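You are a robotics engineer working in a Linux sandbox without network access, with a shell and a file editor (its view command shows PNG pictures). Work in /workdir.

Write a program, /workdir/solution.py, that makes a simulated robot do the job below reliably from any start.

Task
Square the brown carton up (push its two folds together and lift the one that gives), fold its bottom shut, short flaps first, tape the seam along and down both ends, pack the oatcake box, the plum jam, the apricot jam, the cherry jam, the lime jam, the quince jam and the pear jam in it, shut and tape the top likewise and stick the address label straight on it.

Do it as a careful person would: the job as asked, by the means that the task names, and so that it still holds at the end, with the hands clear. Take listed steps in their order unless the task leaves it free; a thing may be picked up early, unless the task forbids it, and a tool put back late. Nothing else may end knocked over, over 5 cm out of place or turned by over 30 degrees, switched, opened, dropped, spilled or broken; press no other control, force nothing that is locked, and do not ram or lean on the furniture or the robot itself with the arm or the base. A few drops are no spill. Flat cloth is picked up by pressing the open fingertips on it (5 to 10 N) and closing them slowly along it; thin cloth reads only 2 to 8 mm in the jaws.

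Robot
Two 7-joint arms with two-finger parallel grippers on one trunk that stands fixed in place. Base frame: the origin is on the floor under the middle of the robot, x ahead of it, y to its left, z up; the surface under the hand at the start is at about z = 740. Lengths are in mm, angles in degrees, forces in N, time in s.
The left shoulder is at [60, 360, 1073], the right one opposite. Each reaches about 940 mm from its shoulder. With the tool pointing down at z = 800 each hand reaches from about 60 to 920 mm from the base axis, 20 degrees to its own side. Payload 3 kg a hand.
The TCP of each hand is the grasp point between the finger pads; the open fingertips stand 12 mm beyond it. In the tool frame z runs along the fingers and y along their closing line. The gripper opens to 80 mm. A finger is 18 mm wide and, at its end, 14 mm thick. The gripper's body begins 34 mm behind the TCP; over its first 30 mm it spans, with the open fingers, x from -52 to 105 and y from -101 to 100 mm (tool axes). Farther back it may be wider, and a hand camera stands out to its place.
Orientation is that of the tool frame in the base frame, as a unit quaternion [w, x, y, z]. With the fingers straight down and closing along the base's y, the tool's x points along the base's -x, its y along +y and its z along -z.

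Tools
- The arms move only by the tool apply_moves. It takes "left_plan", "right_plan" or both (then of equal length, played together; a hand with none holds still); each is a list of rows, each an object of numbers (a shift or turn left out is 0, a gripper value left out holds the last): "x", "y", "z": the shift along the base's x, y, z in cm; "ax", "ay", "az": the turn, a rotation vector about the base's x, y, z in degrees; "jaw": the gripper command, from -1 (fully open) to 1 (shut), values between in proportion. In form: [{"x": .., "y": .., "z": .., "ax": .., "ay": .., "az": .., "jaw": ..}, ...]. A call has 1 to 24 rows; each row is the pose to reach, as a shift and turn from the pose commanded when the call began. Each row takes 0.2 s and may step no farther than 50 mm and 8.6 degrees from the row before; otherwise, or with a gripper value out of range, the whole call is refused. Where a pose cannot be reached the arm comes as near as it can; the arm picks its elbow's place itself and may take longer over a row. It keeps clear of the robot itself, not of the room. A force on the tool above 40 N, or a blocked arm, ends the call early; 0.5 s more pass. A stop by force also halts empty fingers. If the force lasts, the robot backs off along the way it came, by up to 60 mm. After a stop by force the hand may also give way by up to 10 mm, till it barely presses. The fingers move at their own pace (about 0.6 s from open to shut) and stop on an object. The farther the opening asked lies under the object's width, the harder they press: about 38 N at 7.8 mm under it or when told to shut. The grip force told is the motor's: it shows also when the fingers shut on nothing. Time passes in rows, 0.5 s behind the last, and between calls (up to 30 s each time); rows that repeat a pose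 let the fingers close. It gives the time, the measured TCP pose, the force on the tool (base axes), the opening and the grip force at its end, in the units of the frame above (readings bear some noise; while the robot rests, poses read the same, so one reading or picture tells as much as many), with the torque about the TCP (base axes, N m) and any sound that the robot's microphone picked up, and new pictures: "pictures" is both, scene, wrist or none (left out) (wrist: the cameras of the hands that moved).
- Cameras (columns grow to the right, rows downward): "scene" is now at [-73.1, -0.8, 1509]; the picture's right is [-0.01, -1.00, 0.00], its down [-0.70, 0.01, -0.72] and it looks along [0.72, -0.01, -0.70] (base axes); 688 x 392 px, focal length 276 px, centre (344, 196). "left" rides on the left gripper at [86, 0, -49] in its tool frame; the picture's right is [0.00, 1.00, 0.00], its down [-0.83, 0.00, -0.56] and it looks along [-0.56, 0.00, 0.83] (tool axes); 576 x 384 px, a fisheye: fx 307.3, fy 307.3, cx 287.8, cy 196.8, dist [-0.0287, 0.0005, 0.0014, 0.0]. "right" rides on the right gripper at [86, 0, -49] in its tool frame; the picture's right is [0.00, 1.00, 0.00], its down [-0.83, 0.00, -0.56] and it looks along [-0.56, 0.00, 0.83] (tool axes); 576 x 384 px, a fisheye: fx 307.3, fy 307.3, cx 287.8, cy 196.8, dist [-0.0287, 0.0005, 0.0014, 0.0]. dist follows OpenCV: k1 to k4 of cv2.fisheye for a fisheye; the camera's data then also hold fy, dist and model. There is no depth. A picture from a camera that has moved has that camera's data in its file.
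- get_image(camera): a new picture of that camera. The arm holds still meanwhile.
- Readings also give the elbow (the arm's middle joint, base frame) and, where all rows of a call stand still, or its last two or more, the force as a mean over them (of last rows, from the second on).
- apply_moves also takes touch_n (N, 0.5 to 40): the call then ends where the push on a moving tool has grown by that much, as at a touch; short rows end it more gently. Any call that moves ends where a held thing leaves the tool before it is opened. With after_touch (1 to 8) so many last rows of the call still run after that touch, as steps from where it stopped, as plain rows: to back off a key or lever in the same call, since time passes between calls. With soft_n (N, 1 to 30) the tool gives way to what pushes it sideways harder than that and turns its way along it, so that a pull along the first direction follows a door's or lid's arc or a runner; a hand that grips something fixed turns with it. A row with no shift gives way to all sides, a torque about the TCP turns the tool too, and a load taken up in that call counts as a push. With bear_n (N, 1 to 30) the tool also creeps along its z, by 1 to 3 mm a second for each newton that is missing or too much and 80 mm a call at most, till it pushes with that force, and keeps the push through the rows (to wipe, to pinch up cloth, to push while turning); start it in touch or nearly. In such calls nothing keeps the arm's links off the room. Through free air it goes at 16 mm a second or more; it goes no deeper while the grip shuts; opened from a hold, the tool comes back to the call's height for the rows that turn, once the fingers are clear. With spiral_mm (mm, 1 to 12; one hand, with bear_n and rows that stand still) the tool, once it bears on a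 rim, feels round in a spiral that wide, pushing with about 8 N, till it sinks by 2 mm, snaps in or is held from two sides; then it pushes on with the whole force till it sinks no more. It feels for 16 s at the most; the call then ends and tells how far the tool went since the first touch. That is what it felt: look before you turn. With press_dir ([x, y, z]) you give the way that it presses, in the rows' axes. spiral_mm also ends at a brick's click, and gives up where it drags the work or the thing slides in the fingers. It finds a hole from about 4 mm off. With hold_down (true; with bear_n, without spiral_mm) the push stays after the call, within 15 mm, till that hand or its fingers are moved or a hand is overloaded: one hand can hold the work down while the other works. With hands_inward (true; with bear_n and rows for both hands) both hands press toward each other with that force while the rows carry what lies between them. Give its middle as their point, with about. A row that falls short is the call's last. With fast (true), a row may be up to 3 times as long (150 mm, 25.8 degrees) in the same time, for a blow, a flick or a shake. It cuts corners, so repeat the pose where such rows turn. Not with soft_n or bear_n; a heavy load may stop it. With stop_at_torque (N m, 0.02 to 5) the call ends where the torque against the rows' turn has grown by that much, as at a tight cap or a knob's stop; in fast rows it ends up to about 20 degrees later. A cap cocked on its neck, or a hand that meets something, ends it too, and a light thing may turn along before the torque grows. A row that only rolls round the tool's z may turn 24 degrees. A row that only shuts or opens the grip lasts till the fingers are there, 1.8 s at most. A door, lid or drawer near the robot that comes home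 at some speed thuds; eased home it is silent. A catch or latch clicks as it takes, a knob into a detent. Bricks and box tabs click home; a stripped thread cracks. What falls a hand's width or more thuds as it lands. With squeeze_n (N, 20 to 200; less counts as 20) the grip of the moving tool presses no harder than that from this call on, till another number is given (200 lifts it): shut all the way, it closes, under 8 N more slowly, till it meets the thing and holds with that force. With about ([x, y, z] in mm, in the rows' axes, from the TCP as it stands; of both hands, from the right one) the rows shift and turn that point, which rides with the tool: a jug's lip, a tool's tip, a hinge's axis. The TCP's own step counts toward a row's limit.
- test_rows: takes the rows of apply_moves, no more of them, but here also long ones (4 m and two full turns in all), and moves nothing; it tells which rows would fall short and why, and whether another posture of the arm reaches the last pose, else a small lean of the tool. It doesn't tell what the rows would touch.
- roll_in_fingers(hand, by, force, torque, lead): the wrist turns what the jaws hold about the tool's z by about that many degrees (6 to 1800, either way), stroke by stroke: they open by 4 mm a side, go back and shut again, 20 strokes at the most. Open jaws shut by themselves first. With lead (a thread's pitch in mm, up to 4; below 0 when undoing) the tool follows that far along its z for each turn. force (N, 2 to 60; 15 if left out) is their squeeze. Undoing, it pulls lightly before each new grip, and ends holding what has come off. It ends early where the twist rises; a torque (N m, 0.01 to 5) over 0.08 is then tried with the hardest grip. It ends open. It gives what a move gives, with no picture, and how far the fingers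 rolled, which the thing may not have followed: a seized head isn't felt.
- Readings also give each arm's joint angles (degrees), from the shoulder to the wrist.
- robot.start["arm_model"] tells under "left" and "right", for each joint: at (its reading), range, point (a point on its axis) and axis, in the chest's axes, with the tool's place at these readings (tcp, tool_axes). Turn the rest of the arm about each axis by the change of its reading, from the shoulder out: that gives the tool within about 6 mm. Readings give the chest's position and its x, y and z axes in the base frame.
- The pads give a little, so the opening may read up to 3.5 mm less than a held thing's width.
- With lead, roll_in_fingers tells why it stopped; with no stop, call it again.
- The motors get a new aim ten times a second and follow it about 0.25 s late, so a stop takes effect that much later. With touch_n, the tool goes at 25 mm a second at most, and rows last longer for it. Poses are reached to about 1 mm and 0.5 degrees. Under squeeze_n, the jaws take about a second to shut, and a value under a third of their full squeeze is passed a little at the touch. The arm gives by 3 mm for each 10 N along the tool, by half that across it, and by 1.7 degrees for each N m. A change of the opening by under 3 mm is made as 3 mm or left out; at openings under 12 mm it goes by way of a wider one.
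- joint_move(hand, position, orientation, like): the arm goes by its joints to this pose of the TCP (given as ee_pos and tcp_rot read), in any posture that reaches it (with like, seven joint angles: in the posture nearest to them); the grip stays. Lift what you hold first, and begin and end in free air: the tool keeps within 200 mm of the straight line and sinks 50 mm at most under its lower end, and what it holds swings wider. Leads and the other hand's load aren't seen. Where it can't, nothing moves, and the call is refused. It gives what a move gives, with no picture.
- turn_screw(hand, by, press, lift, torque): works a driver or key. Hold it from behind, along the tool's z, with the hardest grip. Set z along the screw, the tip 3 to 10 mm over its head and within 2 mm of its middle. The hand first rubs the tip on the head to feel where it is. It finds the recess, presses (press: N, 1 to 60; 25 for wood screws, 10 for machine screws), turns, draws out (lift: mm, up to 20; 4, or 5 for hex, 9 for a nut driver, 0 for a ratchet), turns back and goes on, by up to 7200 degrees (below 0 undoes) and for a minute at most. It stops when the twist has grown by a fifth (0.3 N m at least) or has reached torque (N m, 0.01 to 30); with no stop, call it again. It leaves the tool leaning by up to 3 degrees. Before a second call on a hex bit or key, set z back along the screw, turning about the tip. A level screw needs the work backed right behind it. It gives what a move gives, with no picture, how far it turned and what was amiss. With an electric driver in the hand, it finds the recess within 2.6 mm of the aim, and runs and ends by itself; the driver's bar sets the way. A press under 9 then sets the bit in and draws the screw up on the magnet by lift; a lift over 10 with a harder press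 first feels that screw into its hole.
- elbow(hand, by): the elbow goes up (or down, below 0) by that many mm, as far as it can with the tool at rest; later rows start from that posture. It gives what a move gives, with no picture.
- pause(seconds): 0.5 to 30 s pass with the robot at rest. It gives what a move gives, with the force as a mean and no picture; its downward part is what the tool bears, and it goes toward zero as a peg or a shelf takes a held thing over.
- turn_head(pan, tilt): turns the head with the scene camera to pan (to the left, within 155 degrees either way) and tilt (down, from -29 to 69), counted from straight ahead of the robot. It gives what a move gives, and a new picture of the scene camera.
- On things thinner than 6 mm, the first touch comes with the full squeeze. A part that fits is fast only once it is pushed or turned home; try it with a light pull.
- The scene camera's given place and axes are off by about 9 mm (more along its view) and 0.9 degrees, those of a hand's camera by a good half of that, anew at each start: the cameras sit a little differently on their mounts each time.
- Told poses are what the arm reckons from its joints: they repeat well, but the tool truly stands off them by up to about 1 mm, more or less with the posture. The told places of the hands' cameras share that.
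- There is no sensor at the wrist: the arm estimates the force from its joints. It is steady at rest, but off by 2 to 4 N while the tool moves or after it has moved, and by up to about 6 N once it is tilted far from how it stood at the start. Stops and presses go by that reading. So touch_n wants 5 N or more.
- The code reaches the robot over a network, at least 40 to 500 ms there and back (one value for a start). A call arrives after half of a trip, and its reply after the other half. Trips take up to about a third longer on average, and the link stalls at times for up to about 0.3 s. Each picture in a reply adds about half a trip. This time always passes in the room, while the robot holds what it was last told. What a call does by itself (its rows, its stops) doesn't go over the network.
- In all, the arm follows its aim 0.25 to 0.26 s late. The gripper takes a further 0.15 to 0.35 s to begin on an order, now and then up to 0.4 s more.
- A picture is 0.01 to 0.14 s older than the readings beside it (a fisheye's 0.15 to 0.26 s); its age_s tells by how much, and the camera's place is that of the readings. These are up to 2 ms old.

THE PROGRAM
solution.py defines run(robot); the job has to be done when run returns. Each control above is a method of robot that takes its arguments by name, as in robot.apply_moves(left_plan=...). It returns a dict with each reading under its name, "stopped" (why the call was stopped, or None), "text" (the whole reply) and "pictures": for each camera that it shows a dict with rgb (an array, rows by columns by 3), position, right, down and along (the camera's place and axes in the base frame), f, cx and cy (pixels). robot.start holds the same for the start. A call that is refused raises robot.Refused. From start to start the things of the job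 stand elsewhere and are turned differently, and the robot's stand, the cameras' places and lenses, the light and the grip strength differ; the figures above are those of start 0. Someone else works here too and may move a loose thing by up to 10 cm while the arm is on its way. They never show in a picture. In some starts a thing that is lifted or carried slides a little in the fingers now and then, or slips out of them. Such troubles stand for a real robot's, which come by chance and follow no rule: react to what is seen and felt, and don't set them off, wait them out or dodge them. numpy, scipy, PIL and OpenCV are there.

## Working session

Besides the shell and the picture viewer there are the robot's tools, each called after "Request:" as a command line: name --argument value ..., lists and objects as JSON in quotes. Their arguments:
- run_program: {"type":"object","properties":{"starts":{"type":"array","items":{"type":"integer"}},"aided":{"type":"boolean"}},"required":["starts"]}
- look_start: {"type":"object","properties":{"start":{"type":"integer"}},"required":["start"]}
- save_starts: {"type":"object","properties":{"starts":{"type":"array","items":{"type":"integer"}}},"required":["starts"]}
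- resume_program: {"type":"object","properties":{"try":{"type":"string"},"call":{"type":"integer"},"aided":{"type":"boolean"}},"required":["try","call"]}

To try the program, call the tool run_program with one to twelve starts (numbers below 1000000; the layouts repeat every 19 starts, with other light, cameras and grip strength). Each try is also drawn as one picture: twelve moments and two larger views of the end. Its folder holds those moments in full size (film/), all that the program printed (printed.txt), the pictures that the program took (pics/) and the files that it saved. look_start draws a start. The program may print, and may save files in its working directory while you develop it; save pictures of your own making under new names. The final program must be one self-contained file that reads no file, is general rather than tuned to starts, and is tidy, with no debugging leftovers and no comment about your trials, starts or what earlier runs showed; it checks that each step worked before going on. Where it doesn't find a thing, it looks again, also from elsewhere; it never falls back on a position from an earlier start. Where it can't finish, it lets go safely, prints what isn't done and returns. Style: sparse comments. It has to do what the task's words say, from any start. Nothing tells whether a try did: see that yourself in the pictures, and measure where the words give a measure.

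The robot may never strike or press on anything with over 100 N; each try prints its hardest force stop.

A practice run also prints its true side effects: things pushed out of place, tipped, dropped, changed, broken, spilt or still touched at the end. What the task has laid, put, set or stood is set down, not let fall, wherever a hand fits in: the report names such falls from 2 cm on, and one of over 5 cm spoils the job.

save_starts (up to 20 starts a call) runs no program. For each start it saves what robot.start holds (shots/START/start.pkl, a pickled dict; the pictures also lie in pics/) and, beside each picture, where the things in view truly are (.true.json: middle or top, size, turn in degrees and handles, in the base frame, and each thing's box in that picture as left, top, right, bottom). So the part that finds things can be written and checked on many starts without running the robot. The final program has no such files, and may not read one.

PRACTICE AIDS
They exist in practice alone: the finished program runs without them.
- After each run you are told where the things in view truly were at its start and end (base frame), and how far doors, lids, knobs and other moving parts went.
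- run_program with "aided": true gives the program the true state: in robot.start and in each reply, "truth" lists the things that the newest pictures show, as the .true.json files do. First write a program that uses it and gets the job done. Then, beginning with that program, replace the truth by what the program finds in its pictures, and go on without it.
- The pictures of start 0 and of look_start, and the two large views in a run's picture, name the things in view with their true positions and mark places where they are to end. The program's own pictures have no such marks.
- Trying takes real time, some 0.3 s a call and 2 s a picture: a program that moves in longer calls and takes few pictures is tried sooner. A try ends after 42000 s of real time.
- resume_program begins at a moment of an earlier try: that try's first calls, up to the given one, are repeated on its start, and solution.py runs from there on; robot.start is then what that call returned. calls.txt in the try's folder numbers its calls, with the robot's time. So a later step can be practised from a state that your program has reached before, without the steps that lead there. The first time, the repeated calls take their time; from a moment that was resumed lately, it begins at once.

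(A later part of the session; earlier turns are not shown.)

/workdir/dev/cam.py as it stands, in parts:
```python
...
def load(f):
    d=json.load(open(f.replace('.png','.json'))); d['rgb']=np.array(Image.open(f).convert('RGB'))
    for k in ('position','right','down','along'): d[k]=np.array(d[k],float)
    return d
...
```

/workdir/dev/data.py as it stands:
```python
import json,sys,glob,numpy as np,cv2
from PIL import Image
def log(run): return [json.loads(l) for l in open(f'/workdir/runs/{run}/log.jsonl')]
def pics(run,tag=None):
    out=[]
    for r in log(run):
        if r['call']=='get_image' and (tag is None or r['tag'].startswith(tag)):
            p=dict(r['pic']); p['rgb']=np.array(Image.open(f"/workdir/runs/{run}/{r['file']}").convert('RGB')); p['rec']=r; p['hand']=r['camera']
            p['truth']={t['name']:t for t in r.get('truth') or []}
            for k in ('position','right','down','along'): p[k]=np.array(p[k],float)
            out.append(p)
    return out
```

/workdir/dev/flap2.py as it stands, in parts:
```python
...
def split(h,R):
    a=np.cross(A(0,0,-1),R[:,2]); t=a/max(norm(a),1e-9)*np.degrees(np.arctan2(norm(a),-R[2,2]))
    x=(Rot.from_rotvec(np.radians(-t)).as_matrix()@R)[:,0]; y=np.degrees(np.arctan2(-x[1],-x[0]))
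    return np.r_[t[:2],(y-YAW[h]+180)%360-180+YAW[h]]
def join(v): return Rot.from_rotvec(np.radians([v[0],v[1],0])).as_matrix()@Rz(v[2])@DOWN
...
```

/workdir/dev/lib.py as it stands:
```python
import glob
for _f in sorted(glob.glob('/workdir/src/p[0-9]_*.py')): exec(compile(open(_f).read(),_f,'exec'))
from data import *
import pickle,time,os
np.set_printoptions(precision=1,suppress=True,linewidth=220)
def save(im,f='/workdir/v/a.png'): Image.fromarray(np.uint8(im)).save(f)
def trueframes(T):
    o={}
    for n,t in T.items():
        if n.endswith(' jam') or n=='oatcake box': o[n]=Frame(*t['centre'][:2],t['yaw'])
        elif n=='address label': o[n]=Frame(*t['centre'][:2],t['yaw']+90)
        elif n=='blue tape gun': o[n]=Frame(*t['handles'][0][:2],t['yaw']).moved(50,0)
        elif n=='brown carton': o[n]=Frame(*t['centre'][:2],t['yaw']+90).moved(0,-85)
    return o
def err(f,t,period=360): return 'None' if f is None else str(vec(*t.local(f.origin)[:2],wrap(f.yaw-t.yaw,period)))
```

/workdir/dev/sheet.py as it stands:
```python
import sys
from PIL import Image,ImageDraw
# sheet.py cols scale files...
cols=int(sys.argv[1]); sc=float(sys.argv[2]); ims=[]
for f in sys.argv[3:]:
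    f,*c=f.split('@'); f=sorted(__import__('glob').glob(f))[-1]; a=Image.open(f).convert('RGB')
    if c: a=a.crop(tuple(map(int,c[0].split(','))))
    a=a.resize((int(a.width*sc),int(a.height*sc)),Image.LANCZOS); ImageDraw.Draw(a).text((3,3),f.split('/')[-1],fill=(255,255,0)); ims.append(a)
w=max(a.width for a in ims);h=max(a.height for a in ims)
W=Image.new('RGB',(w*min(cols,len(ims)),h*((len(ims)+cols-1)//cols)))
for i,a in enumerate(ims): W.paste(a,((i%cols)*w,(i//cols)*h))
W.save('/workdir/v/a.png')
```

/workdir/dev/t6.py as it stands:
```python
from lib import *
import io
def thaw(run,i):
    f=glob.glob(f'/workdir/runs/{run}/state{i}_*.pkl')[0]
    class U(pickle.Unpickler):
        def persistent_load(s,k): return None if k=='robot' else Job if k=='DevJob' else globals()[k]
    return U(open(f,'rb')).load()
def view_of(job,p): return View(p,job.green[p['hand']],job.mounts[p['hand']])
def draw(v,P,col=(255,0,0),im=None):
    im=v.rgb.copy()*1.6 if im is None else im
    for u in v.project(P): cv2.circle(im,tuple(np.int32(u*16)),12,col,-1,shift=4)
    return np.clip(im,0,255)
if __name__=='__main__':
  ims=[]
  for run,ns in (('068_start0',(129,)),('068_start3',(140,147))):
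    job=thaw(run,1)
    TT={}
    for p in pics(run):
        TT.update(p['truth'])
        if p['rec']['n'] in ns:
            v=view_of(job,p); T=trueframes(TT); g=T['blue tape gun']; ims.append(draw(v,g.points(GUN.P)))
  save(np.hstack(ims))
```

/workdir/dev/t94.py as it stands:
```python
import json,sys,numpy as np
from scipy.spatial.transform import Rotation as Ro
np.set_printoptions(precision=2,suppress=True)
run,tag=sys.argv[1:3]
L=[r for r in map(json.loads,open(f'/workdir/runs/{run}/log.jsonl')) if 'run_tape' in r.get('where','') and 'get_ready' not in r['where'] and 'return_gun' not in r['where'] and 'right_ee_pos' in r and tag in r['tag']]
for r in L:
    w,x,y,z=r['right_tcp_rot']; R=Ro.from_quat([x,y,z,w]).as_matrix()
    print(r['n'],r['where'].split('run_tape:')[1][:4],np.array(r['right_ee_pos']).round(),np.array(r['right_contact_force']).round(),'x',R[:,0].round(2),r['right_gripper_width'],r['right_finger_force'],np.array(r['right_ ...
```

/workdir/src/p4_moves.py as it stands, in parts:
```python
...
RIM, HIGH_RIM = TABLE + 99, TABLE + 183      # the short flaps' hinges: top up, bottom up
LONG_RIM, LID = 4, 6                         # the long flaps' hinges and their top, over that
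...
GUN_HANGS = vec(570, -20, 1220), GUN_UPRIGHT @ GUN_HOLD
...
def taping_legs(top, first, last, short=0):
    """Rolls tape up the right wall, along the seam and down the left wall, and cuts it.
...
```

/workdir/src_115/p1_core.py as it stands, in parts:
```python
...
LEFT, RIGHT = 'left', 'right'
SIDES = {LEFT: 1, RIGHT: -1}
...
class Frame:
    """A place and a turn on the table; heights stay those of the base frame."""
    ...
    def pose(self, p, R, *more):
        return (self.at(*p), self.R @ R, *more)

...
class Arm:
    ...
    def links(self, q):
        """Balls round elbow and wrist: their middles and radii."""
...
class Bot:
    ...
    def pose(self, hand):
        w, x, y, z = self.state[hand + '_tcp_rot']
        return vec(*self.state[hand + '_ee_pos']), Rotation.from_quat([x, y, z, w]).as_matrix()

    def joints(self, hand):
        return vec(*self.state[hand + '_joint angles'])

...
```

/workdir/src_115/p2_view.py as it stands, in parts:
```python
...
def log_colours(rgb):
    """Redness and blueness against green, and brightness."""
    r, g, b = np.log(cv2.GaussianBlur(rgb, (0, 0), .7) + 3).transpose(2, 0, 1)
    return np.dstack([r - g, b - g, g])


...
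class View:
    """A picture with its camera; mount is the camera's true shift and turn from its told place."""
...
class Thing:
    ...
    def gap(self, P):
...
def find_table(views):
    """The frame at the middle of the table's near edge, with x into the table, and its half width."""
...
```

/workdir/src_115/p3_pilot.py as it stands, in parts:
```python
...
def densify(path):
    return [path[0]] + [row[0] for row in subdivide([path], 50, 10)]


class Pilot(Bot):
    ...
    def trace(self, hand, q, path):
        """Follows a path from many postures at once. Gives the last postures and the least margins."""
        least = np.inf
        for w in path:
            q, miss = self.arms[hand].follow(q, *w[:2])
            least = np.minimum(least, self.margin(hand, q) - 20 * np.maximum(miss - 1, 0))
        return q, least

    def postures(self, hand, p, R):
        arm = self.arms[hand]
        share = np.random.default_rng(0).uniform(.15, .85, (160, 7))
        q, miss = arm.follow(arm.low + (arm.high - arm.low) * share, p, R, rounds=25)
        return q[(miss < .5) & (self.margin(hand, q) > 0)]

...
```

```bash
cd /workdir/dev; cat > t98.py <<'E'
from lib import *
import sys
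def tc(picture,pct):
    colours = log_colours(cv2.blur(np.asarray(picture['rgb'], np.float32), (5, 5))).reshape(-1, 3)
    colours = colours[colours[:, 2] > 3.8]
    green = np.median(colours[colours[:, 0] < np.percentile(colours[:, 0], pct)], 0)
    for _ in range(4):
        green = np.median(colours[(abs(colours - green)[:, :2] < .05).all(1)], 0)
    return green,(abs(colours - green)[:, :2] < .05).all(1).mean()
ns=sorted((int(f.split('/')[3]) for f in glob.glob('/workdir/shots/*/start.pkl')),key=lambda n:(n%19,n))
for n in ns:
    st=pickle.load(open(f'/workdir/shots/{n}/start.pkl','rb')); o=[]
    for pct in 8,2:
        G={k:tc(p,pct) for k,p in st['pictures'].items()}
        try:
            t,hw=find_table([View(p,G[k][0],np.zeros(6)) for k,p in st['pictures'].items()]); s='%5d %5d %5.1f %5d'%(t.x,t.y,t.yaw,hw)
        except Trouble: s='none'
        o.append(s+' '+' '.join('%.2f'%g[1] for g in G.values()))
    print(n%19,n,' | '.join(o))
E
python3 t98.py
```

```text
0 0   527   -13  -0.4   596 0.07 0.38 0.32 |   530   137  -0.0   442 0.07 0.01 0.32
0 19   515   -17  -0.0   602 0.04 0.28 0.26 |   515   -17  -0.0   602 0.04 0.00 0.26
0 209   525    -5  -0.0   595 0.05 0.33 0.35 |   525    -5  -0.0   595 0.05 0.31 0.35
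0 228   520   -19  -0.6   614 0.08 0.37 0.32 |   521   -19  -0.5   614 0.08 0.00 0.32
0 247   525    -9   0.0   620 0.08 0.37 0.32 |   525    -9   0.0   620 0.08 0.00 0.32
1 1   524    10  -0.0   625 0.05 0.29 0.27 |   525   207   0.0   427 0.05 0.00 0.27
1 210   517   -17   0.3   605 0.05 0.33 0.31 |   525   -24   1.1   607 0.05 0.01 0.31
1 229   512   -10  -0.8   602 0.09 0.29 0.27 |   512    -6  -0.8   598 0.09 0.00 0.27
1 248   512    -2  -1.3   610 0.07 0.35 0.24 |   512    -2  -1.3   610 0.07 0.00 0.24
2 2   510   -17   0.0   592 0.06 0.34 0.24 |   510   -17   0.0   592 0.06 0.00 0.24
2 211   502   -19  -1.8   614 0.09 0.38 0.34 |   502   -19  -1.8   614 0.09 0.01 0.34
2 230   514   -11  -1.0   597 0.09 0.39 0.39 |   514    -6  -1.0   592 0.09 0.01 0.39
2 249   515   -10  -0.5   593 0.09 0.37 0.37 |   515    -9  -0.5   592 0.09 0.01 0.37
3 3   523     0  -0.8   609 0.07 0.32 0.35 |   526     0  -0.4   605 0.07 0.00 0.35
3 212   523   -21  -1.4   602 0.07 0.33 0.32 |   529   -30  -0.7   602 0.07 0.00 0.32
3 231   522   -10  -0.3   597 0.08 0.34 0.33 |   522   -10  -0.3   597 0.08 0.34 0.33
3 250   520   -12  -0.9   606 0.09 0.30 0.31 |   530   -12  -0.0   602 0.09 0.00 0.31
4 4   520    17  -0.4   609 0.09 0.31 0.24 |   522    16  -0.3   609 0.09 0.00 0.24
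4 213   511    40  -0.9   589 0.07 0.30 0.29 |   511    40  -0.9   589 0.07 0.00 0.29
4 232   520    46  -0.4   596 0.08 0.35 0.29 |   524    45  -0.0   595 0.08 0.00 0.29
4 251   520    29   0.0   605 0.08 0.37 0.26 |   520    29   0.0   605 0.08 0.37 0.26
5 5   435   265  46.0   598 0.07 0.18 0.31 |   435   265  46.0   598 0.07 0.18 0.31
5 24   439   260  46.5   582 0.06 0.34 0.36 |   439   260  46.5   582 0.06 0.34 0.36
5 43   431   272  47.3   595 0.05 0.22 0.32 |   431   272  47.3   595 0.05 0.22 0.32
5 214   440   290  45.3   612 0.05 0.19 0.33 |   440   290  45.3   612 0.05 0.19 0.33
5 233   395   334  44.5   570 0.06 0.20 0.31 |   395   334  44.5   570 0.06 0.20 0.31
5 252   440   281  42.0   594 0.05 0.26 0.33 |   440   281  42.0   594 0.05 0.26 0.33
6 6   515    -7  -0.0   607 0.09 0.35 0.30 |   515    -7   0.0   607 0.09 0.01 0.30
6 215   518    11   0.9   602 0.07 0.33 0.44 |   518    11   0.9   602 0.07 0.33 0.44
6 234   520   -12   0.0   607 0.05 0.29 0.30 |   520   -12   0.0   607 0.05 0.00 0.30
6 253   524    -2  -0.0   607 0.10 0.37 0.26 |   525   234  -0.0   370 0.10 0.01 0.26
6 20013   525    -2   0.0   597 0.05 0.30 0.35 |   525    -2   0.0   597 0.05 0.30 0.35
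7 7   492    -7  -0.3   592 0.06 0.31 0.32 |   492    -7  -0.3   592 0.06 0.31 0.32
7 216   515     7  -1.3   608 0.08 0.38 0.38 |   515    10  -1.3   604 0.08 0.00 0.38
7 235   515   -22  -0.0   597 0.05 0.35 0.29 |   642    -5  57.3   405 0.05 0.01 0.29
7 254   532    16  -0.3   631 0.10 0.38 0.36 |   535    24   0.0   620 0.10 0.00 0.36
8 8   520    85  -0.9   601 0.07 0.22 0.32 |   520    85  -0.9   601 0.07 0.22 0.32
8 217   494    98  -2.6   605 0.09 0.40 0.34 |   697    61  67.7   394 0.09 0.01 0.34
8 236   530    84  -0.0   615 0.07 0.31 0.28 |   530    84  -0.0   615 0.07 0.00 0.28
8 255   517    82  -0.8   597 0.08 0.36 0.33 |   524    82  -0.0   592 0.08 0.01 0.33
9 9   521    -6  -0.3   605 0.06 0.35 0.33 |   525   -10  -0.0   605 0.06 0.00 0.33
9 218   515   -27  -0.0   617 0.05 0.37 0.34 |   514   -27   0.0   617 0.05 0.01 0.34
9 237   523   -12   0.7   606 0.07 0.36 0.37 |   519     5  -0.0   595 0.07 0.01 0.37
9 256   517   -12  -0.3   604 0.07 0.31 0.30 |   517   -12  -0.3   604 0.07 0.31 0.30
10 10   525    20   0.0   605 0.06 0.30 0.40 |   525    22   0.0   602 0.06 0.00 0.40
10 200   520     0   0.0   605 0.07 0.37 0.31 |   520     2  -0.0   602 0.07 0.01 0.31
10 219   521   -11   0.3   599 0.06 0.32 0.35 |   519    -4  -0.0   595 0.06 0.01 0.35
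10 238   501   -16  -1.8   616 0.06 0.30 0.34 |   515   -32   0.0   617 0.06 0.00 0.34
10 257   519   -17   0.0   602 0.08 0.31 0.31 |   519   -17   0.0   602 0.08 0.00 0.31
11 11   565    87   0.0   587 0.04 0.32 0.18 |   565    87   0.0   587 0.04 0.00 0.18
11 30   565   115  -0.0   610 0.05 0.20 0.19 |   565   115  -0.0   610 0.05 0.20 0.19
11 201   566    98  -0.4   608 0.04 0.27 0.22 |   570    97  -0.0   607 0.04 0.00 0.22
11 220    29    -2  -0.0  1297 0.88 0.18 0.20 |   562    95  -0.3   600 0.03 0.18 0.20
11 239   567    86   0.7   605 0.08 0.37 0.18 |   565    95   0.0   605 0.08 0.00 0.18
11 258   567    97  -0.6   612 0.06 0.21 0.28 |   567    97  -0.6   612 0.06 0.21 0.28
12 12   525   -10  -0.0   610 0.06 0.33 0.29 |   525    -5   0.0   605 0.06 0.00 0.29
12 202   522    -9  -1.2   615 0.05 0.40 0.35 |   526   -14  -0.8   616 0.05 0.01 0.35
12 221   499   -18  -2.0   600 0.07 0.37 0.40 |   506   -20  -1.3   598 0.07 0.01 0.40
12 240   499    -9   1.6   596 0.06 0.33 0.29 |   499    -9   1.6   596 0.06 0.33 0.29
12 259   495   -10  -0.4   603 0.07 0.37 0.38 |   495    -1  -0.4   594 0.07 0.01 0.38
13 13   490    75   0.0   590 0.06 0.40 0.24 |   490    75   0.0   590 0.06 0.01 0.24
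13 127  -124    -2   0.0  1297 0.85 0.21 0.24 |   508    76  -0.7   601 0.03 0.21 0.24
13 203   526    82  -0.3   609 0.06 0.35 0.29 |   529    80  -0.0   610 0.06 0.00 0.29
13 222   504    82  -1.2   601 0.07 0.23 0.27 |   504    82  -1.2   601 0.07 0.23 0.27
13 241   520    74   0.0   605 0.05 0.41 0.22 |   703   -32  30.9   695 0.05 0.01 0.22
14 14   494    32  -1.5   596 0.07 0.31 0.24 |   494    32  -1.5   596 0.07 0.01 0.24
14 204   522    10   0.8   615 0.06 0.28 0.29 |   587   -55  13.6   673 0.06 0.00 0.29
14 223   514    47  -0.0   607 0.08 0.25 0.24 |   514    47  -0.0   607 0.08 0.00 0.24
14 242   509    36  -1.6   595 0.04 0.17 0.33 |   509    36  -1.6   595 0.04 0.17 0.33
15 15   564    33  -0.5   599 0.05 0.32 0.29 |   564    33  -0.5   599 0.05 0.32 0.29
15 205   561    43  -0.4   608 0.07 0.18 0.28 |   561    43  -0.4   608 0.07 0.18 0.28
15 224   565    52   0.0   602 0.05 0.24 0.22 |   565   227  -0.0   427 0.05 0.00 0.22
15 243   570    29   0.0   610 0.08 0.28 0.32 |   571    25   0.3   609 0.08 0.00 0.32
16 16   520   -20  -0.0   600 0.05 0.37 0.36 |   520   -20  -0.0   600 0.05 0.01 0.36
16 206   500    -9   0.0   600 0.10 0.36 0.38 |   500    -9   0.0   600 0.10 0.00 0.38
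16 225   512   -10  -0.3   597 0.07 0.35 0.31 |   512   -10  -0.3   597 0.07 0.35 0.31
16 244   515   -14   0.0   595 0.04 0.31 0.34 |   515   -12   0.0   592 0.04 0.00 0.34
17 17   520    49  -0.0   610 0.05 0.27 0.32 |   520    49  -0.0   610 0.05 0.27 0.32
17 207   520    32   0.0   587 0.04 0.28 0.26 |   561     0   7.6   616 0.04 0.00 0.26
17 226   490    35  -1.9   603 0.07 0.38 0.24 |   509    30  -0.0   600 0.07 0.00 0.24
17 245   517    46  -0.5   612 0.05 0.25 0.29 |   517    46  -0.5   612 0.05 0.25 0.29
17 1005   516    41  -0.4   606 0.06 0.26 0.34 |   516    41  -0.4   606 0.06 0.26 0.34
18 18   530   -24   0.0   605 0.08 0.32 0.34 |   530   -24   0.0   605 0.08 0.00 0.34
18 208   520   -12  -0.0   602 0.05 0.32 0.30 |   520   -12  -0.0   602 0.05 0.00 0.30
18 227   525     7   0.0   612 0.05 0.31 0.27 |   525     7  -0.0   612 0.05 0.00 0.27
18 246   521    21  -0.4   616 0.04 0.26 0.35 |   525    24   0.0   610 0.04 0.00 0.35
```

```bash
cd /workdir/dev; cat > t98.py <<'E'
from lib import *
import sys
def tc(picture,pct):
    colours = log_colours(cv2.blur(np.asarray(picture['rgb'], np.float32), (5, 5))).reshape(-1, 3)
    colours = colours[colours[:, 2] > 3.8]
    d=(colours-np.median(colours,0))
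    if pct<8: colours=colours[abs(d[:,1])<.2]
    green = np.median(colours[colours[:, 0] < np.percentile(colours[:, 0], pct)], 0)
    for _ in range(4):
        green = np.median(colours[(abs(colours - green)[:, :2] < .05).all(1)], 0)
    return green,(abs(colours - green)[:, :2] < .05).all(1).mean()
ns=sorted((int(f.split('/')[3]) for f in glob.glob('/workdir/shots/*/start.pkl')),key=lambda n:(n%19,n))
rows=[]
for n in ns:
    st=pickle.load(open(f'/workdir/shots/{n}/start.pkl','rb')); o=[]
    for pct,keys in (8,['left','right']),(3,list(st['pictures'])),(3,['left','right']):
        G={k:tc(st['pictures'][k],pct) for k in keys}
        try:
            t,hw=find_table([View(st['pictures'][k],G[k][0],np.zeros(6)) for k in keys]); s=(t.x,t.y,t.yaw,hw)
        except Trouble: s=(0,0,0,0)
        o.append(s)
    rows.append((n%19,n,np.array(o)))
for L in range(19):
    A=np.array([r[2] for r in rows if r[0]==L]); m=np.median(A.reshape(-1,4),0)
    print(L,m.round(),'|',*[abs(A[:,k]-m).max(0).round() for k in range(3)])
E
python3 t98.py
```

```text
0 [522. -12.  -0. 600.] | [8. 6. 1. 8.] [ 7.  7.  1. 20.] [8. 6. 1. 8.]
1 [522. -16.  -0. 600.] | [6. 7. 1. 9.] [10. 26.  1. 25.] [6. 7. 1. 9.]
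2 [521. -15.  -0. 597.] | [ 4. 18.  1. 15.] [18.  5.  2. 17.] [ 4. 18.  1. 15.]
3 [526. -18.  -0. 602.] | [ 9.  9.  0. 12.] [ 6. 19.  1.  8.] [ 9.  9.  0. 12.]
4 [520.  33.   0. 599.] | [ 5. 68.  1. 69.] [ 9. 15.  1. 10.] [ 5. 68.  1. 69.]
5 [446. 274.  45. 596.] | [37. 43.  2. 60.] [50. 60.  3. 25.] [37. 43.  2. 60.]
6 [525. -10.   0. 603.] | [ 6. 15.  1. 10.] [10. 21.  1.  5.] [ 6. 15.  1. 10.]
7 [522. -21.  -0. 601.] | [7. 3. 1. 5.] [30. 37.  1. 30.] [7. 3. 1. 5.]
8 [525.  85.   0. 601.] | [5. 6. 1. 3.] [30. 13.  3. 14.] [5. 6. 1. 3.]
9 [524. -13.  -0. 605.] | [ 6. 15.  0. 13.] [ 9. 15.  1. 12.] [ 6. 15.  0. 13.]
10 [525. -15.  -0. 599.] | [5. 9. 0. 4.] [24. 35.  2. 18.] [5. 9. 0. 4.]
11 [565.  87.   0. 602.] | [ 7. 10.  1.  7.] [ 3. 28.  1. 15.] [ 7. 10.  1.  7.]
12 [520. -22.  -0. 600.] | [5. 3. 1. 5.] [24. 12.  2. 16.] [5. 3. 1. 5.]
13 [510.  82.   0. 605.] | [15. 12.  3.  5.] [20.  7.  1. 15.] [15. 12.  3.  5.]
14 [519.  35.  -0. 597.] | [6. 8. 1. 9.] [24. 24.  2. 18.] [6. 8. 1. 9.]
15 [567.  41.   0. 605.] | [ 8. 12.  1. 15.] [ 5. 12.  1.  6.] [ 8. 12.  1. 15.]
16 [520. -15.  -0. 598.] | [ 5. 13.  0.  2.] [20.  5.  0.  2.] [ 5. 13.  0.  2.]
17 [520.  35.  -0. 603.] | [10.  5.  1. 14.] [29. 15.  2. 16.] [10.  5.  1. 14.]
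18 [524. -13.   0. 602.] | [6. 7. 1. 2.] [ 6. 34.  0. 14.] [6. 7. 1. 2.]
```

```bash
cd /workdir/dev; cat > t97.py <<'E'
from t6 import *
run='116_start125'
job=thaw(run,5); bot=job.bot
L=[r for r in log(run) if 'right_ee_pos' in r]; rs={r['n']:r for r in L}
for r in L:
    if 240<r['n']<257: print(r['n'],r['where'][-60:],np.array(r['right_ee_pos']),np.array(r['right_joint angles']))
n=[r['n'] for r in L if 'get_ready' in r['where'] and 'travel' in r['where'] and r['n']<256][-1]
bot.state=rs[n]; bot.aim={h:bot.pose(h) for h in SIDES}; h=RIGHT
bot.things.remove(job.gun)
job.carton.frame=frame=Frame(676.5,-43.4,-7.1)
def path(leans): return [GUN_HANGS] + [frame.pose(*w) for w in sum(taping_legs(HIGH_RIM + LID, *leans), [])]
for leans in (50,-75),(50,-66),(40,-66),(25,-66),(18,-66):
    print(leans,bot.trace(h,bot.joints(h)[None],densify(path(leans)))[1], bot.trace(h,bot.postures(h,*GUN_HANGS),densify(path(leans)))[1].max())
q=bot.joints(h)[None]
for w in densify(path((50,-75)))[:22]:
    q,m=bot.trace(h,q,[w]); P,r=bot.arms[h].links(q); g=(bot.gap(P)-r)[0]; print(w[0].round(),q[0].round(),m.round(),g.round())
print(bot.arms[h].low,bot.arms[h].high)
E
python3 t97.py; cat > t99.py <<'E'
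import json,glob,sys,re,numpy as np
o=[]
for f in sorted(sum((glob.glob(f'/workdir/runs/{a}*/log.jsonl') for a in sys.argv[1:]),[])):
    s=[]
    for r in map(json.loads,open(f)):
        w=r.get('where','')
        if 'return_gun' in w and 'put:' in w and 'feel' in w: s.append('%d%s'%(r['right_ee_pos'][2],'!'*bool(r['stopped'])))
    print(f.split('/')[3],*s,end=' | ')
E
python3 t99.py 110 115 116
```

```text
241 89>get_ready:1778>take_gun:1609>pick:1396>glide:814>play:239 [ 877.8 -341.3  836.5] [  0.   61.5   0.9  60.2   6.3  45.7 -25.9]
242 89>get_ready:1778>take_gun:1609>pick:1397>look:1261>rest:259 [ 877.9 -341.2  836.1] [  0.   61.6   0.9  60.2   6.3  45.7 -25.9]
244 89>get_ready:1778>take_gun:1609>pick:1404>take:1411>play:239 [ 877.7 -343.5  798.8] [ -0.3  65.4   1.2  59.    6.4  42.6 -26.5]
245 ady:1778>take_gun:1609>pick:1404>take:1412>feel:279>play:239 [ 878.1 -343.3  769.2] [ -0.3  69.5   1.3  56.    6.4  41.5 -26.6]
246 ady:1778>take_gun:1609>pick:1404>take:1412>grip:273>play:239 [ 878.  -343.1  769.4] [ -0.3  69.5   1.3  56.1   6.3  41.4 -26.7]
247 dy:1778>take_gun:1609>pick:1404>take:1421>shift:269>play:239 [ 877.2 -343.4  856.4] [ -0.2  59.2   1.   61.6   5.8  46.6 -25.7]
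248 89>handle:1489>get_ready:1779>begin:1652>travel:785>play:239 [ 877.9 -343.6  857. ] [ -0.2  59.3   1.   61.3   5.8  46.7 -25.7]
249 789>handle:1489>get_ready:1780>travel:784>glide:814>play:239 [ 877.4 -343.6 1017.1] [ -0.5  49.    1.1  56.    5.1  62.  -24.1]
250 run_tape:1789>handle:1489>get_ready:1780>travel:785>play:239 [ 712.  -169.  1126.1] [ 36.    8.5 -26.4 114.4 -87.5   4.3 -10.2]
251 run_tape:1789>handle:1489>get_ready:1780>travel:785>play:239 [ 570.1  -20.1 1219.9] [  56.4   -7.8  -12.6  130.5 -126.2   58.3  -44.2]
252 tape:1760>run_tape:1789>handle:1489>get_ready:1782>play:239 [ 570.   -19.8 1220.2] [  56.4   -7.8  -12.6  130.5 -126.2   58.2  -44.2]
253 tape:1760>run_tape:1789>handle:1489>get_ready:1783>play:239 [ 569.2  -20.3 1220.5] [  56.3   -8.1  -12.5  130.5 -126.1   57.8  -44.6]
254 tape:1760>run_tape:1789>handle:1489>get_ready:1784>play:239 [ 569.6  -20.2 1220.3] [  56.3   -7.9  -12.5  130.5 -126.4   58.2  -44.2]
255 tape:1760>run_tape:1789>handle:1489>get_ready:1786>play:239 [ 645.2 -292.4 1162.9] [  43.3  -12.5  -31.7  139.9 -153.9   51.4   -8.7]
256 tape:1760>run_tape:1791>begin:1652>travel:785>play:239 [ 645.5 -292.4 1163.4] [  43.3  -12.4  -31.7  140.  -154.1   52.    -8.3]
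(50, -75) [4.2] 13.242413556673284
(50, -66) [5.] 13.242413556673284
(40, -66) [5.6] 14.933930079499959
(25, -66) [6.7] 20.37127596994975
(18, -66) [6.7] 24.655826375072905
[ 570.  -20. 1220.] [  56.   -8.  -13.  131. -127.   59.  -44.] [59.] [ 59. 146. 162.  76. 249. 332. 268.]
[ 583.  -60. 1218.] [  54.  -10.  -15.  133. -130.   57.  -41.] [50.] [ 50. 128. 150.  58. 241. 321. 253.]
[ 596. -101. 1215.] [  52.  -12.  -17.  135. -133.   56.  -38.] [43.] [ 43. 111. 141.  43. 238. 309. 238.]
[ 610. -141. 1213.] [  50.  -13.  -20.  136. -137.   54.  -35.] [30.] [ 39.  97. 133.  30. 238. 298. 224.]
[ 623. -182. 1211.] [  48.  -14.  -23.  137. -141.   52.  -32.] [19.] [ 37.  84. 127.  19. 203. 289. 211.]
[ 636. -222. 1208.] [  46.  -15.  -26.  137. -145.   50.  -28.] [12.] [ 38.  74. 123.  12. 169. 277. 203.]
[ 649. -263. 1206.] [  44.  -14.  -29.  136. -149.   48.  -24.] [7.] [ 41.  66. 121.   7. 136. 246. 200.]
[ 647. -278. 1185.] [  44.  -13.  -31.  138. -151.   50.  -16.] [7.] [ 44.  66. 122.   7. 126. 239. 190.]
[ 645. -293. 1163.] [  44.  -12.  -32.  140. -154.   52.   -8.] [8.] [ 48.  67. 125.   8. 115. 231. 183.]
[ 644. -307. 1126.] [  44.   -9.  -34.  142. -156.   56.    3.] [19.] [ 60.  80. 136.  19. 108. 214. 169.]
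[ 642. -322. 1088.] [  45.   -5.  -36.  144. -158.   60.   14.] [19.] [ 77.  97. 152.  33. 102. 183. 161.]
[ 640. -337. 1050.] [  45.    1.  -37.  145. -159.   63.   26.] [16.] [ 99. 119. 172.  53.  96. 156. 160.]
[ 638. -351. 1012.] [  44.    7.  -37.  146. -159.   67.   38.] [14.] [123. 144. 194.  76.  91. 132. 165.]
[ 636. -366.  974.] [  43.   14.  -37.  145. -159.   70.   50.] [15.] [148. 169. 217.  99.  86. 115. 158.]
[ 639. -343.  974.] [  44.   15.  -35.  144. -156.   70.   49.] [25.] [151. 180. 223. 106. 107. 103. 158.]
[ 640. -333.  974.] [  45.   15.  -34.  144. -154.   70.   48.] [29.] [152. 185. 226. 110. 116.  98. 151.]
[ 641. -328.  993.] [  45.   11.  -35.  144. -154.   68.   45.] [29.] [139. 171. 215.  98. 117. 108. 147.]
[ 641. -326. 1026.] [  46.    5.  -36.  144. -155.   65.   40.] [27.] [116. 144. 192.  74. 112. 132. 147.]
[ 642. -324. 1046.] [  46.    2.  -37.  144. -156.   63.   32.] [25.] [103. 129. 179.  60. 110. 148. 149.]
[ 644. -306. 1067.] [  47.   -0.  -36.  144. -154.   62.   21.] [29.] [ 93. 122. 171.  53. 121. 160. 143.]
[ 646. -288. 1088.] [  48.   -3.  -35.  142. -153.   61.   10.] [33.] [ 84. 116. 164.  47. 133. 173. 141.]
[ 648. -271. 1099.] [  49.   -3.  -34.  141. -151.   60.    4.] [38.] [ 82. 118. 164.  48. 145. 179. 137.]
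[-164.  -99. -164.    6. -164.  -33. -209.] [164.  99. 164. 174. 164. 179. 119.]
110_start74 768! 768! | 110_start75 | 110_start76 768 767 | 110_start77 771! 770! | 110_start78 768! 770! | 110_start79 768! 768! | 110_start80 770! 770! | 110_start82 771! 771! | 110_start83 769! 770! | 110_start84 767 768! | 110_start87 | 110_start91 | 115_start102 769! 768! | 115_start103 768! 767 | 115_start106 770! 770! 770! | 115_start110 769! 773! | 115_start85 770! 770! | 115_start86 769 769! | 115_start88 767! 768! | 115_start89 768 767 | 115_start90 769 768! | 115_start92 768 768 | 115_start93 768! 768 | 115_start94 769! 770! | 116_start110 768 768! | 116_start114 787! | 116_start115 767 768! | 116_start116 771! 771! | 116_start117 768 768! | 116_start121 772! 770! | 116_start122 768! | 116_start125 769! 769! | 116_start126 767 767 | 116_start127 | 116_start129 768! 768 | 116_start130 768 768 | 
```

```bash
cd /workdir/dev; python3 t94.py 116_start114 bottom | cut -c1-120; ls ../runs/116_start114/film | head -20; python3 sheet.py 2 1 '../runs/116_start114/p21[12]*.png' ../runs/116_start114/film/*1[12]*; python3 - <<'E'
import json
for r in map(json.loads,open('/workdir/runs/116_start114/log.jsonl')):
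    if r['n'] in(207,208,209,210) and 'right_ee_pos' in r: print(r['n'],r['right_ee_pos'],r['right_contact_force'],r['right_wrist_torque'],r['right_gripper_width'],r['stopped'],r['time_s'])
    if r['n'] in(211,212) and 'truth' in r: print([t for t in r['truth'] if 'gun' in t['name']])
E
```

```text
181 1791 [ 568. -273. 1164.] [-0.  2. -6.] x [-0.18 -0.27  0.94] 22.0 42.5 [   7.  -23.   11.  152. -138.   53.   -9.] 
182 1791 [ 568. -273. 1164.] [ 1.  3. -5.] x [-0.19 -0.28  0.94] 22.0 42.6 [   7.  -23.   11.  152. -138.   53.   -9.] 
183 1792 [ 568. -273. 1164.] [-0.  3. -5.] x [-0.19 -0.28  0.94] 22.0 42.4 [   7.  -23.   11.  152. -138.   53.   -9.] 
184 1793 [ 567. -273. 1164.] [-0.  4. -6.] x [-0.19 -0.28  0.94] 22.0 41.8 [   7.  -23.   11.  152. -138.   53.   -9.] 
185 1795 [ 558. -319. 1004.] [ 0.  4. -4.] x [-0.24 -0.55  0.8 ] 22.0 41.6 [   7.   -2.    9.  159. -147.   76.   24.] 
186 1797 [ 565. -287. 1004.] [-2. -4. -3.] x [-0.23 -0.52  0.82] 22.0 41.6 [   9.    0.   12.  156. -142.   77.   20.] 
187 1798 [ 569. -268. 1088.] [-0.  3. -4.] x [-0.21 -0.43  0.87] 22.0 42.8 [   9.  -12.   12.  154. -139.   64.    6.] h
188 1798 [ 585. -192. 1117.] [ 0.  4. -1.] x [-0.16 -0.15  0.98] 22.0 42.1 [  12.   -9.   18.  146. -132.   65.  -18.] h
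189 1799 [ 585. -192. 1117.] [0. 4. 1.] x [-0.16 -0.15  0.98] 22.0 42.2 [  12.   -9.   18.  146. -132.   65.  -18.] 
190 1799 [ 585. -192. 1117.] [-0.  3.  3.] x [-0.16 -0.15  0.98] 22.0 42.0 [  12.   -9.   18.  146. -132.   65.  -18.] 
191 1801 [ 603. -103. 1119.] [1. 2. 4.] x [-0.15 -0.12  0.98] 22.0 41.7 [  16.    1.   22.  136. -124.   71.  -26.] hear
192 1802 [ 603. -103. 1119.] [0. 3. 4.] x [-0.15 -0.12  0.98] 22.0 41.8 [  16.    1.   22.  136. -124.   71.  -26.] 
193 1803 [ 604. -103. 1118.] [1. 2. 5.] x [-0.15 -0.12  0.98] 22.0 42.1 [  16.    1.   22.  135. -124.   71.  -26.] 
194 1804 [ 631.   26. 1127.] [ 1.  2. 10.] x [-0.06  0.34  0.94] 22.0 42.2 [  23.   16.   25.  116. -123.   75.  -63.] h
195 1804 [ 658.  154. 1111.] [0. 2. 4.] x [-0.    0.59  0.81] 22.0 42.2 [  33.   36.   24.   91. -123.   77.  -89.] hear
196 1804 [ 675.  237. 1043.] [ 1.  4. -1.] x [0.07 0.92 0.39] 22.0 42.6 [  40.   55.   22.   68. -123.   74. -126.] 
197 1805 [ 675.  238. 1043.] [-1.  4.  1.] x [0.07 0.92 0.39] 22.0 42.3 [  40.   55.   22.   68. -123.   74. -126.] 
198 1806 [ 675.  238. 1043.] [0. 4. 0.] x [0.07 0.92 0.39] 22.0 42.1 [  40.   55.   22.   68. -123.   74. -126.] 
199 1807 [ 675.  238. 1043.] [ 0.  2. -0.] x [0.07 0.92 0.39] 22.0 41.9 [  40.   55.   22.   68. -123.   74. -126.] 
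200 1808 [ 677.  253. 1015.] [ 3. 11. -3.] x [0.07 0.9  0.43] 22.0 42.3 [  44.   60.   18.   61. -122.   72. -124.] hear
201 1809 [677. 251. 976.] [ 3. 11. -3.] x [0.07 0.9  0.43] 22.0 42.1 [  45.   64.   17.   59. -122.   73. -121.] heard: 
202 1810 [ 676.  242. 1023.] [ 2.  3. -4.] x [0.02 0.71 0.7 ] 22.0 42.0 [  44.   59.   18.   63. -123.   75. -103.] 
203 1811 [ 677.  242. 1022.] [ 2.  4. -5.] x [0.02 0.71 0.7 ] 22.0 42.1 [  44.   59.   18.   63. -123.   75. -103.] 
204 1812 [ 677.  243. 1022.] [ 0.  3. -4.] x [0.02 0.71 0.7 ] 22.0 41.6 [  44.   59.   18.   63. -123.   75. -103.] left
205 1813 [ 677.  242. 1023.] [ 1.  4. -5.] x [0.02 0.71 0.7 ] 22.0 41.7 [  44.   59.   18.   63. -123.   75. -103.] 
206 1814 [ 595. -144. 1233.] [ 1.  3. -4.] x [-0.08  0.19  0.98] 22.0 41.6 [  20.  -15.   11.  136. -125.   54.  -53.] h
00_0s.png
01_25s.png
02_48s.png
03_70s.png
04_99s.png
05_126s.png
06_158s.png
07_201s.png
08_256s.png
09_306s.png
10_382s.png
11_455s.png
207 [702.0, -278.2, 1053.5] [-0.3, 2.1, -5.4] [-0.31, -0.07, -0.21] 22.0 None 445.8
208 [793.4, -394.2, 856.8] [-1.0, 0.2, -4.6] [0.09, 0.2, -0.07] 22.0 None 449.4
209 [793.7, -393.8, 787.7] [0.0, -0.4, -4.5] [-0.04, 0.41, 0.07] 22.0 stopped in row 16 (right hand): the force on the tool changed by as much as was asked; the commanded pose now lies on the row's line, as far along as the tool got 453.3
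210 [794.0, -394.6, 857.8] [0.4, -0.7, -4.3] [0.15, 0.54, 0.07] 22.0 None 454.6
[{'name': 'blue tape gun', 'centre': [833.0, -370.0, 869.0], 'size': [307.0, 125.0, 58.0], 'yaw': 10.0, 'tilt': 15, 'foot_top_z': [801.0, 936.0], 'handles': [[747.0, -403.0, 845.0]]}]
[{'name': 'blue tape gun', 'centre': [833.0, -370.0, 869.0], 'size': [307.0, 125.0, 58.0], 'yaw': 10.0, 'tilt': 15, 'foot_top_z': [801.0, 936.0], 'handles': [[747.0, -403.0, 845.0]]}]
```

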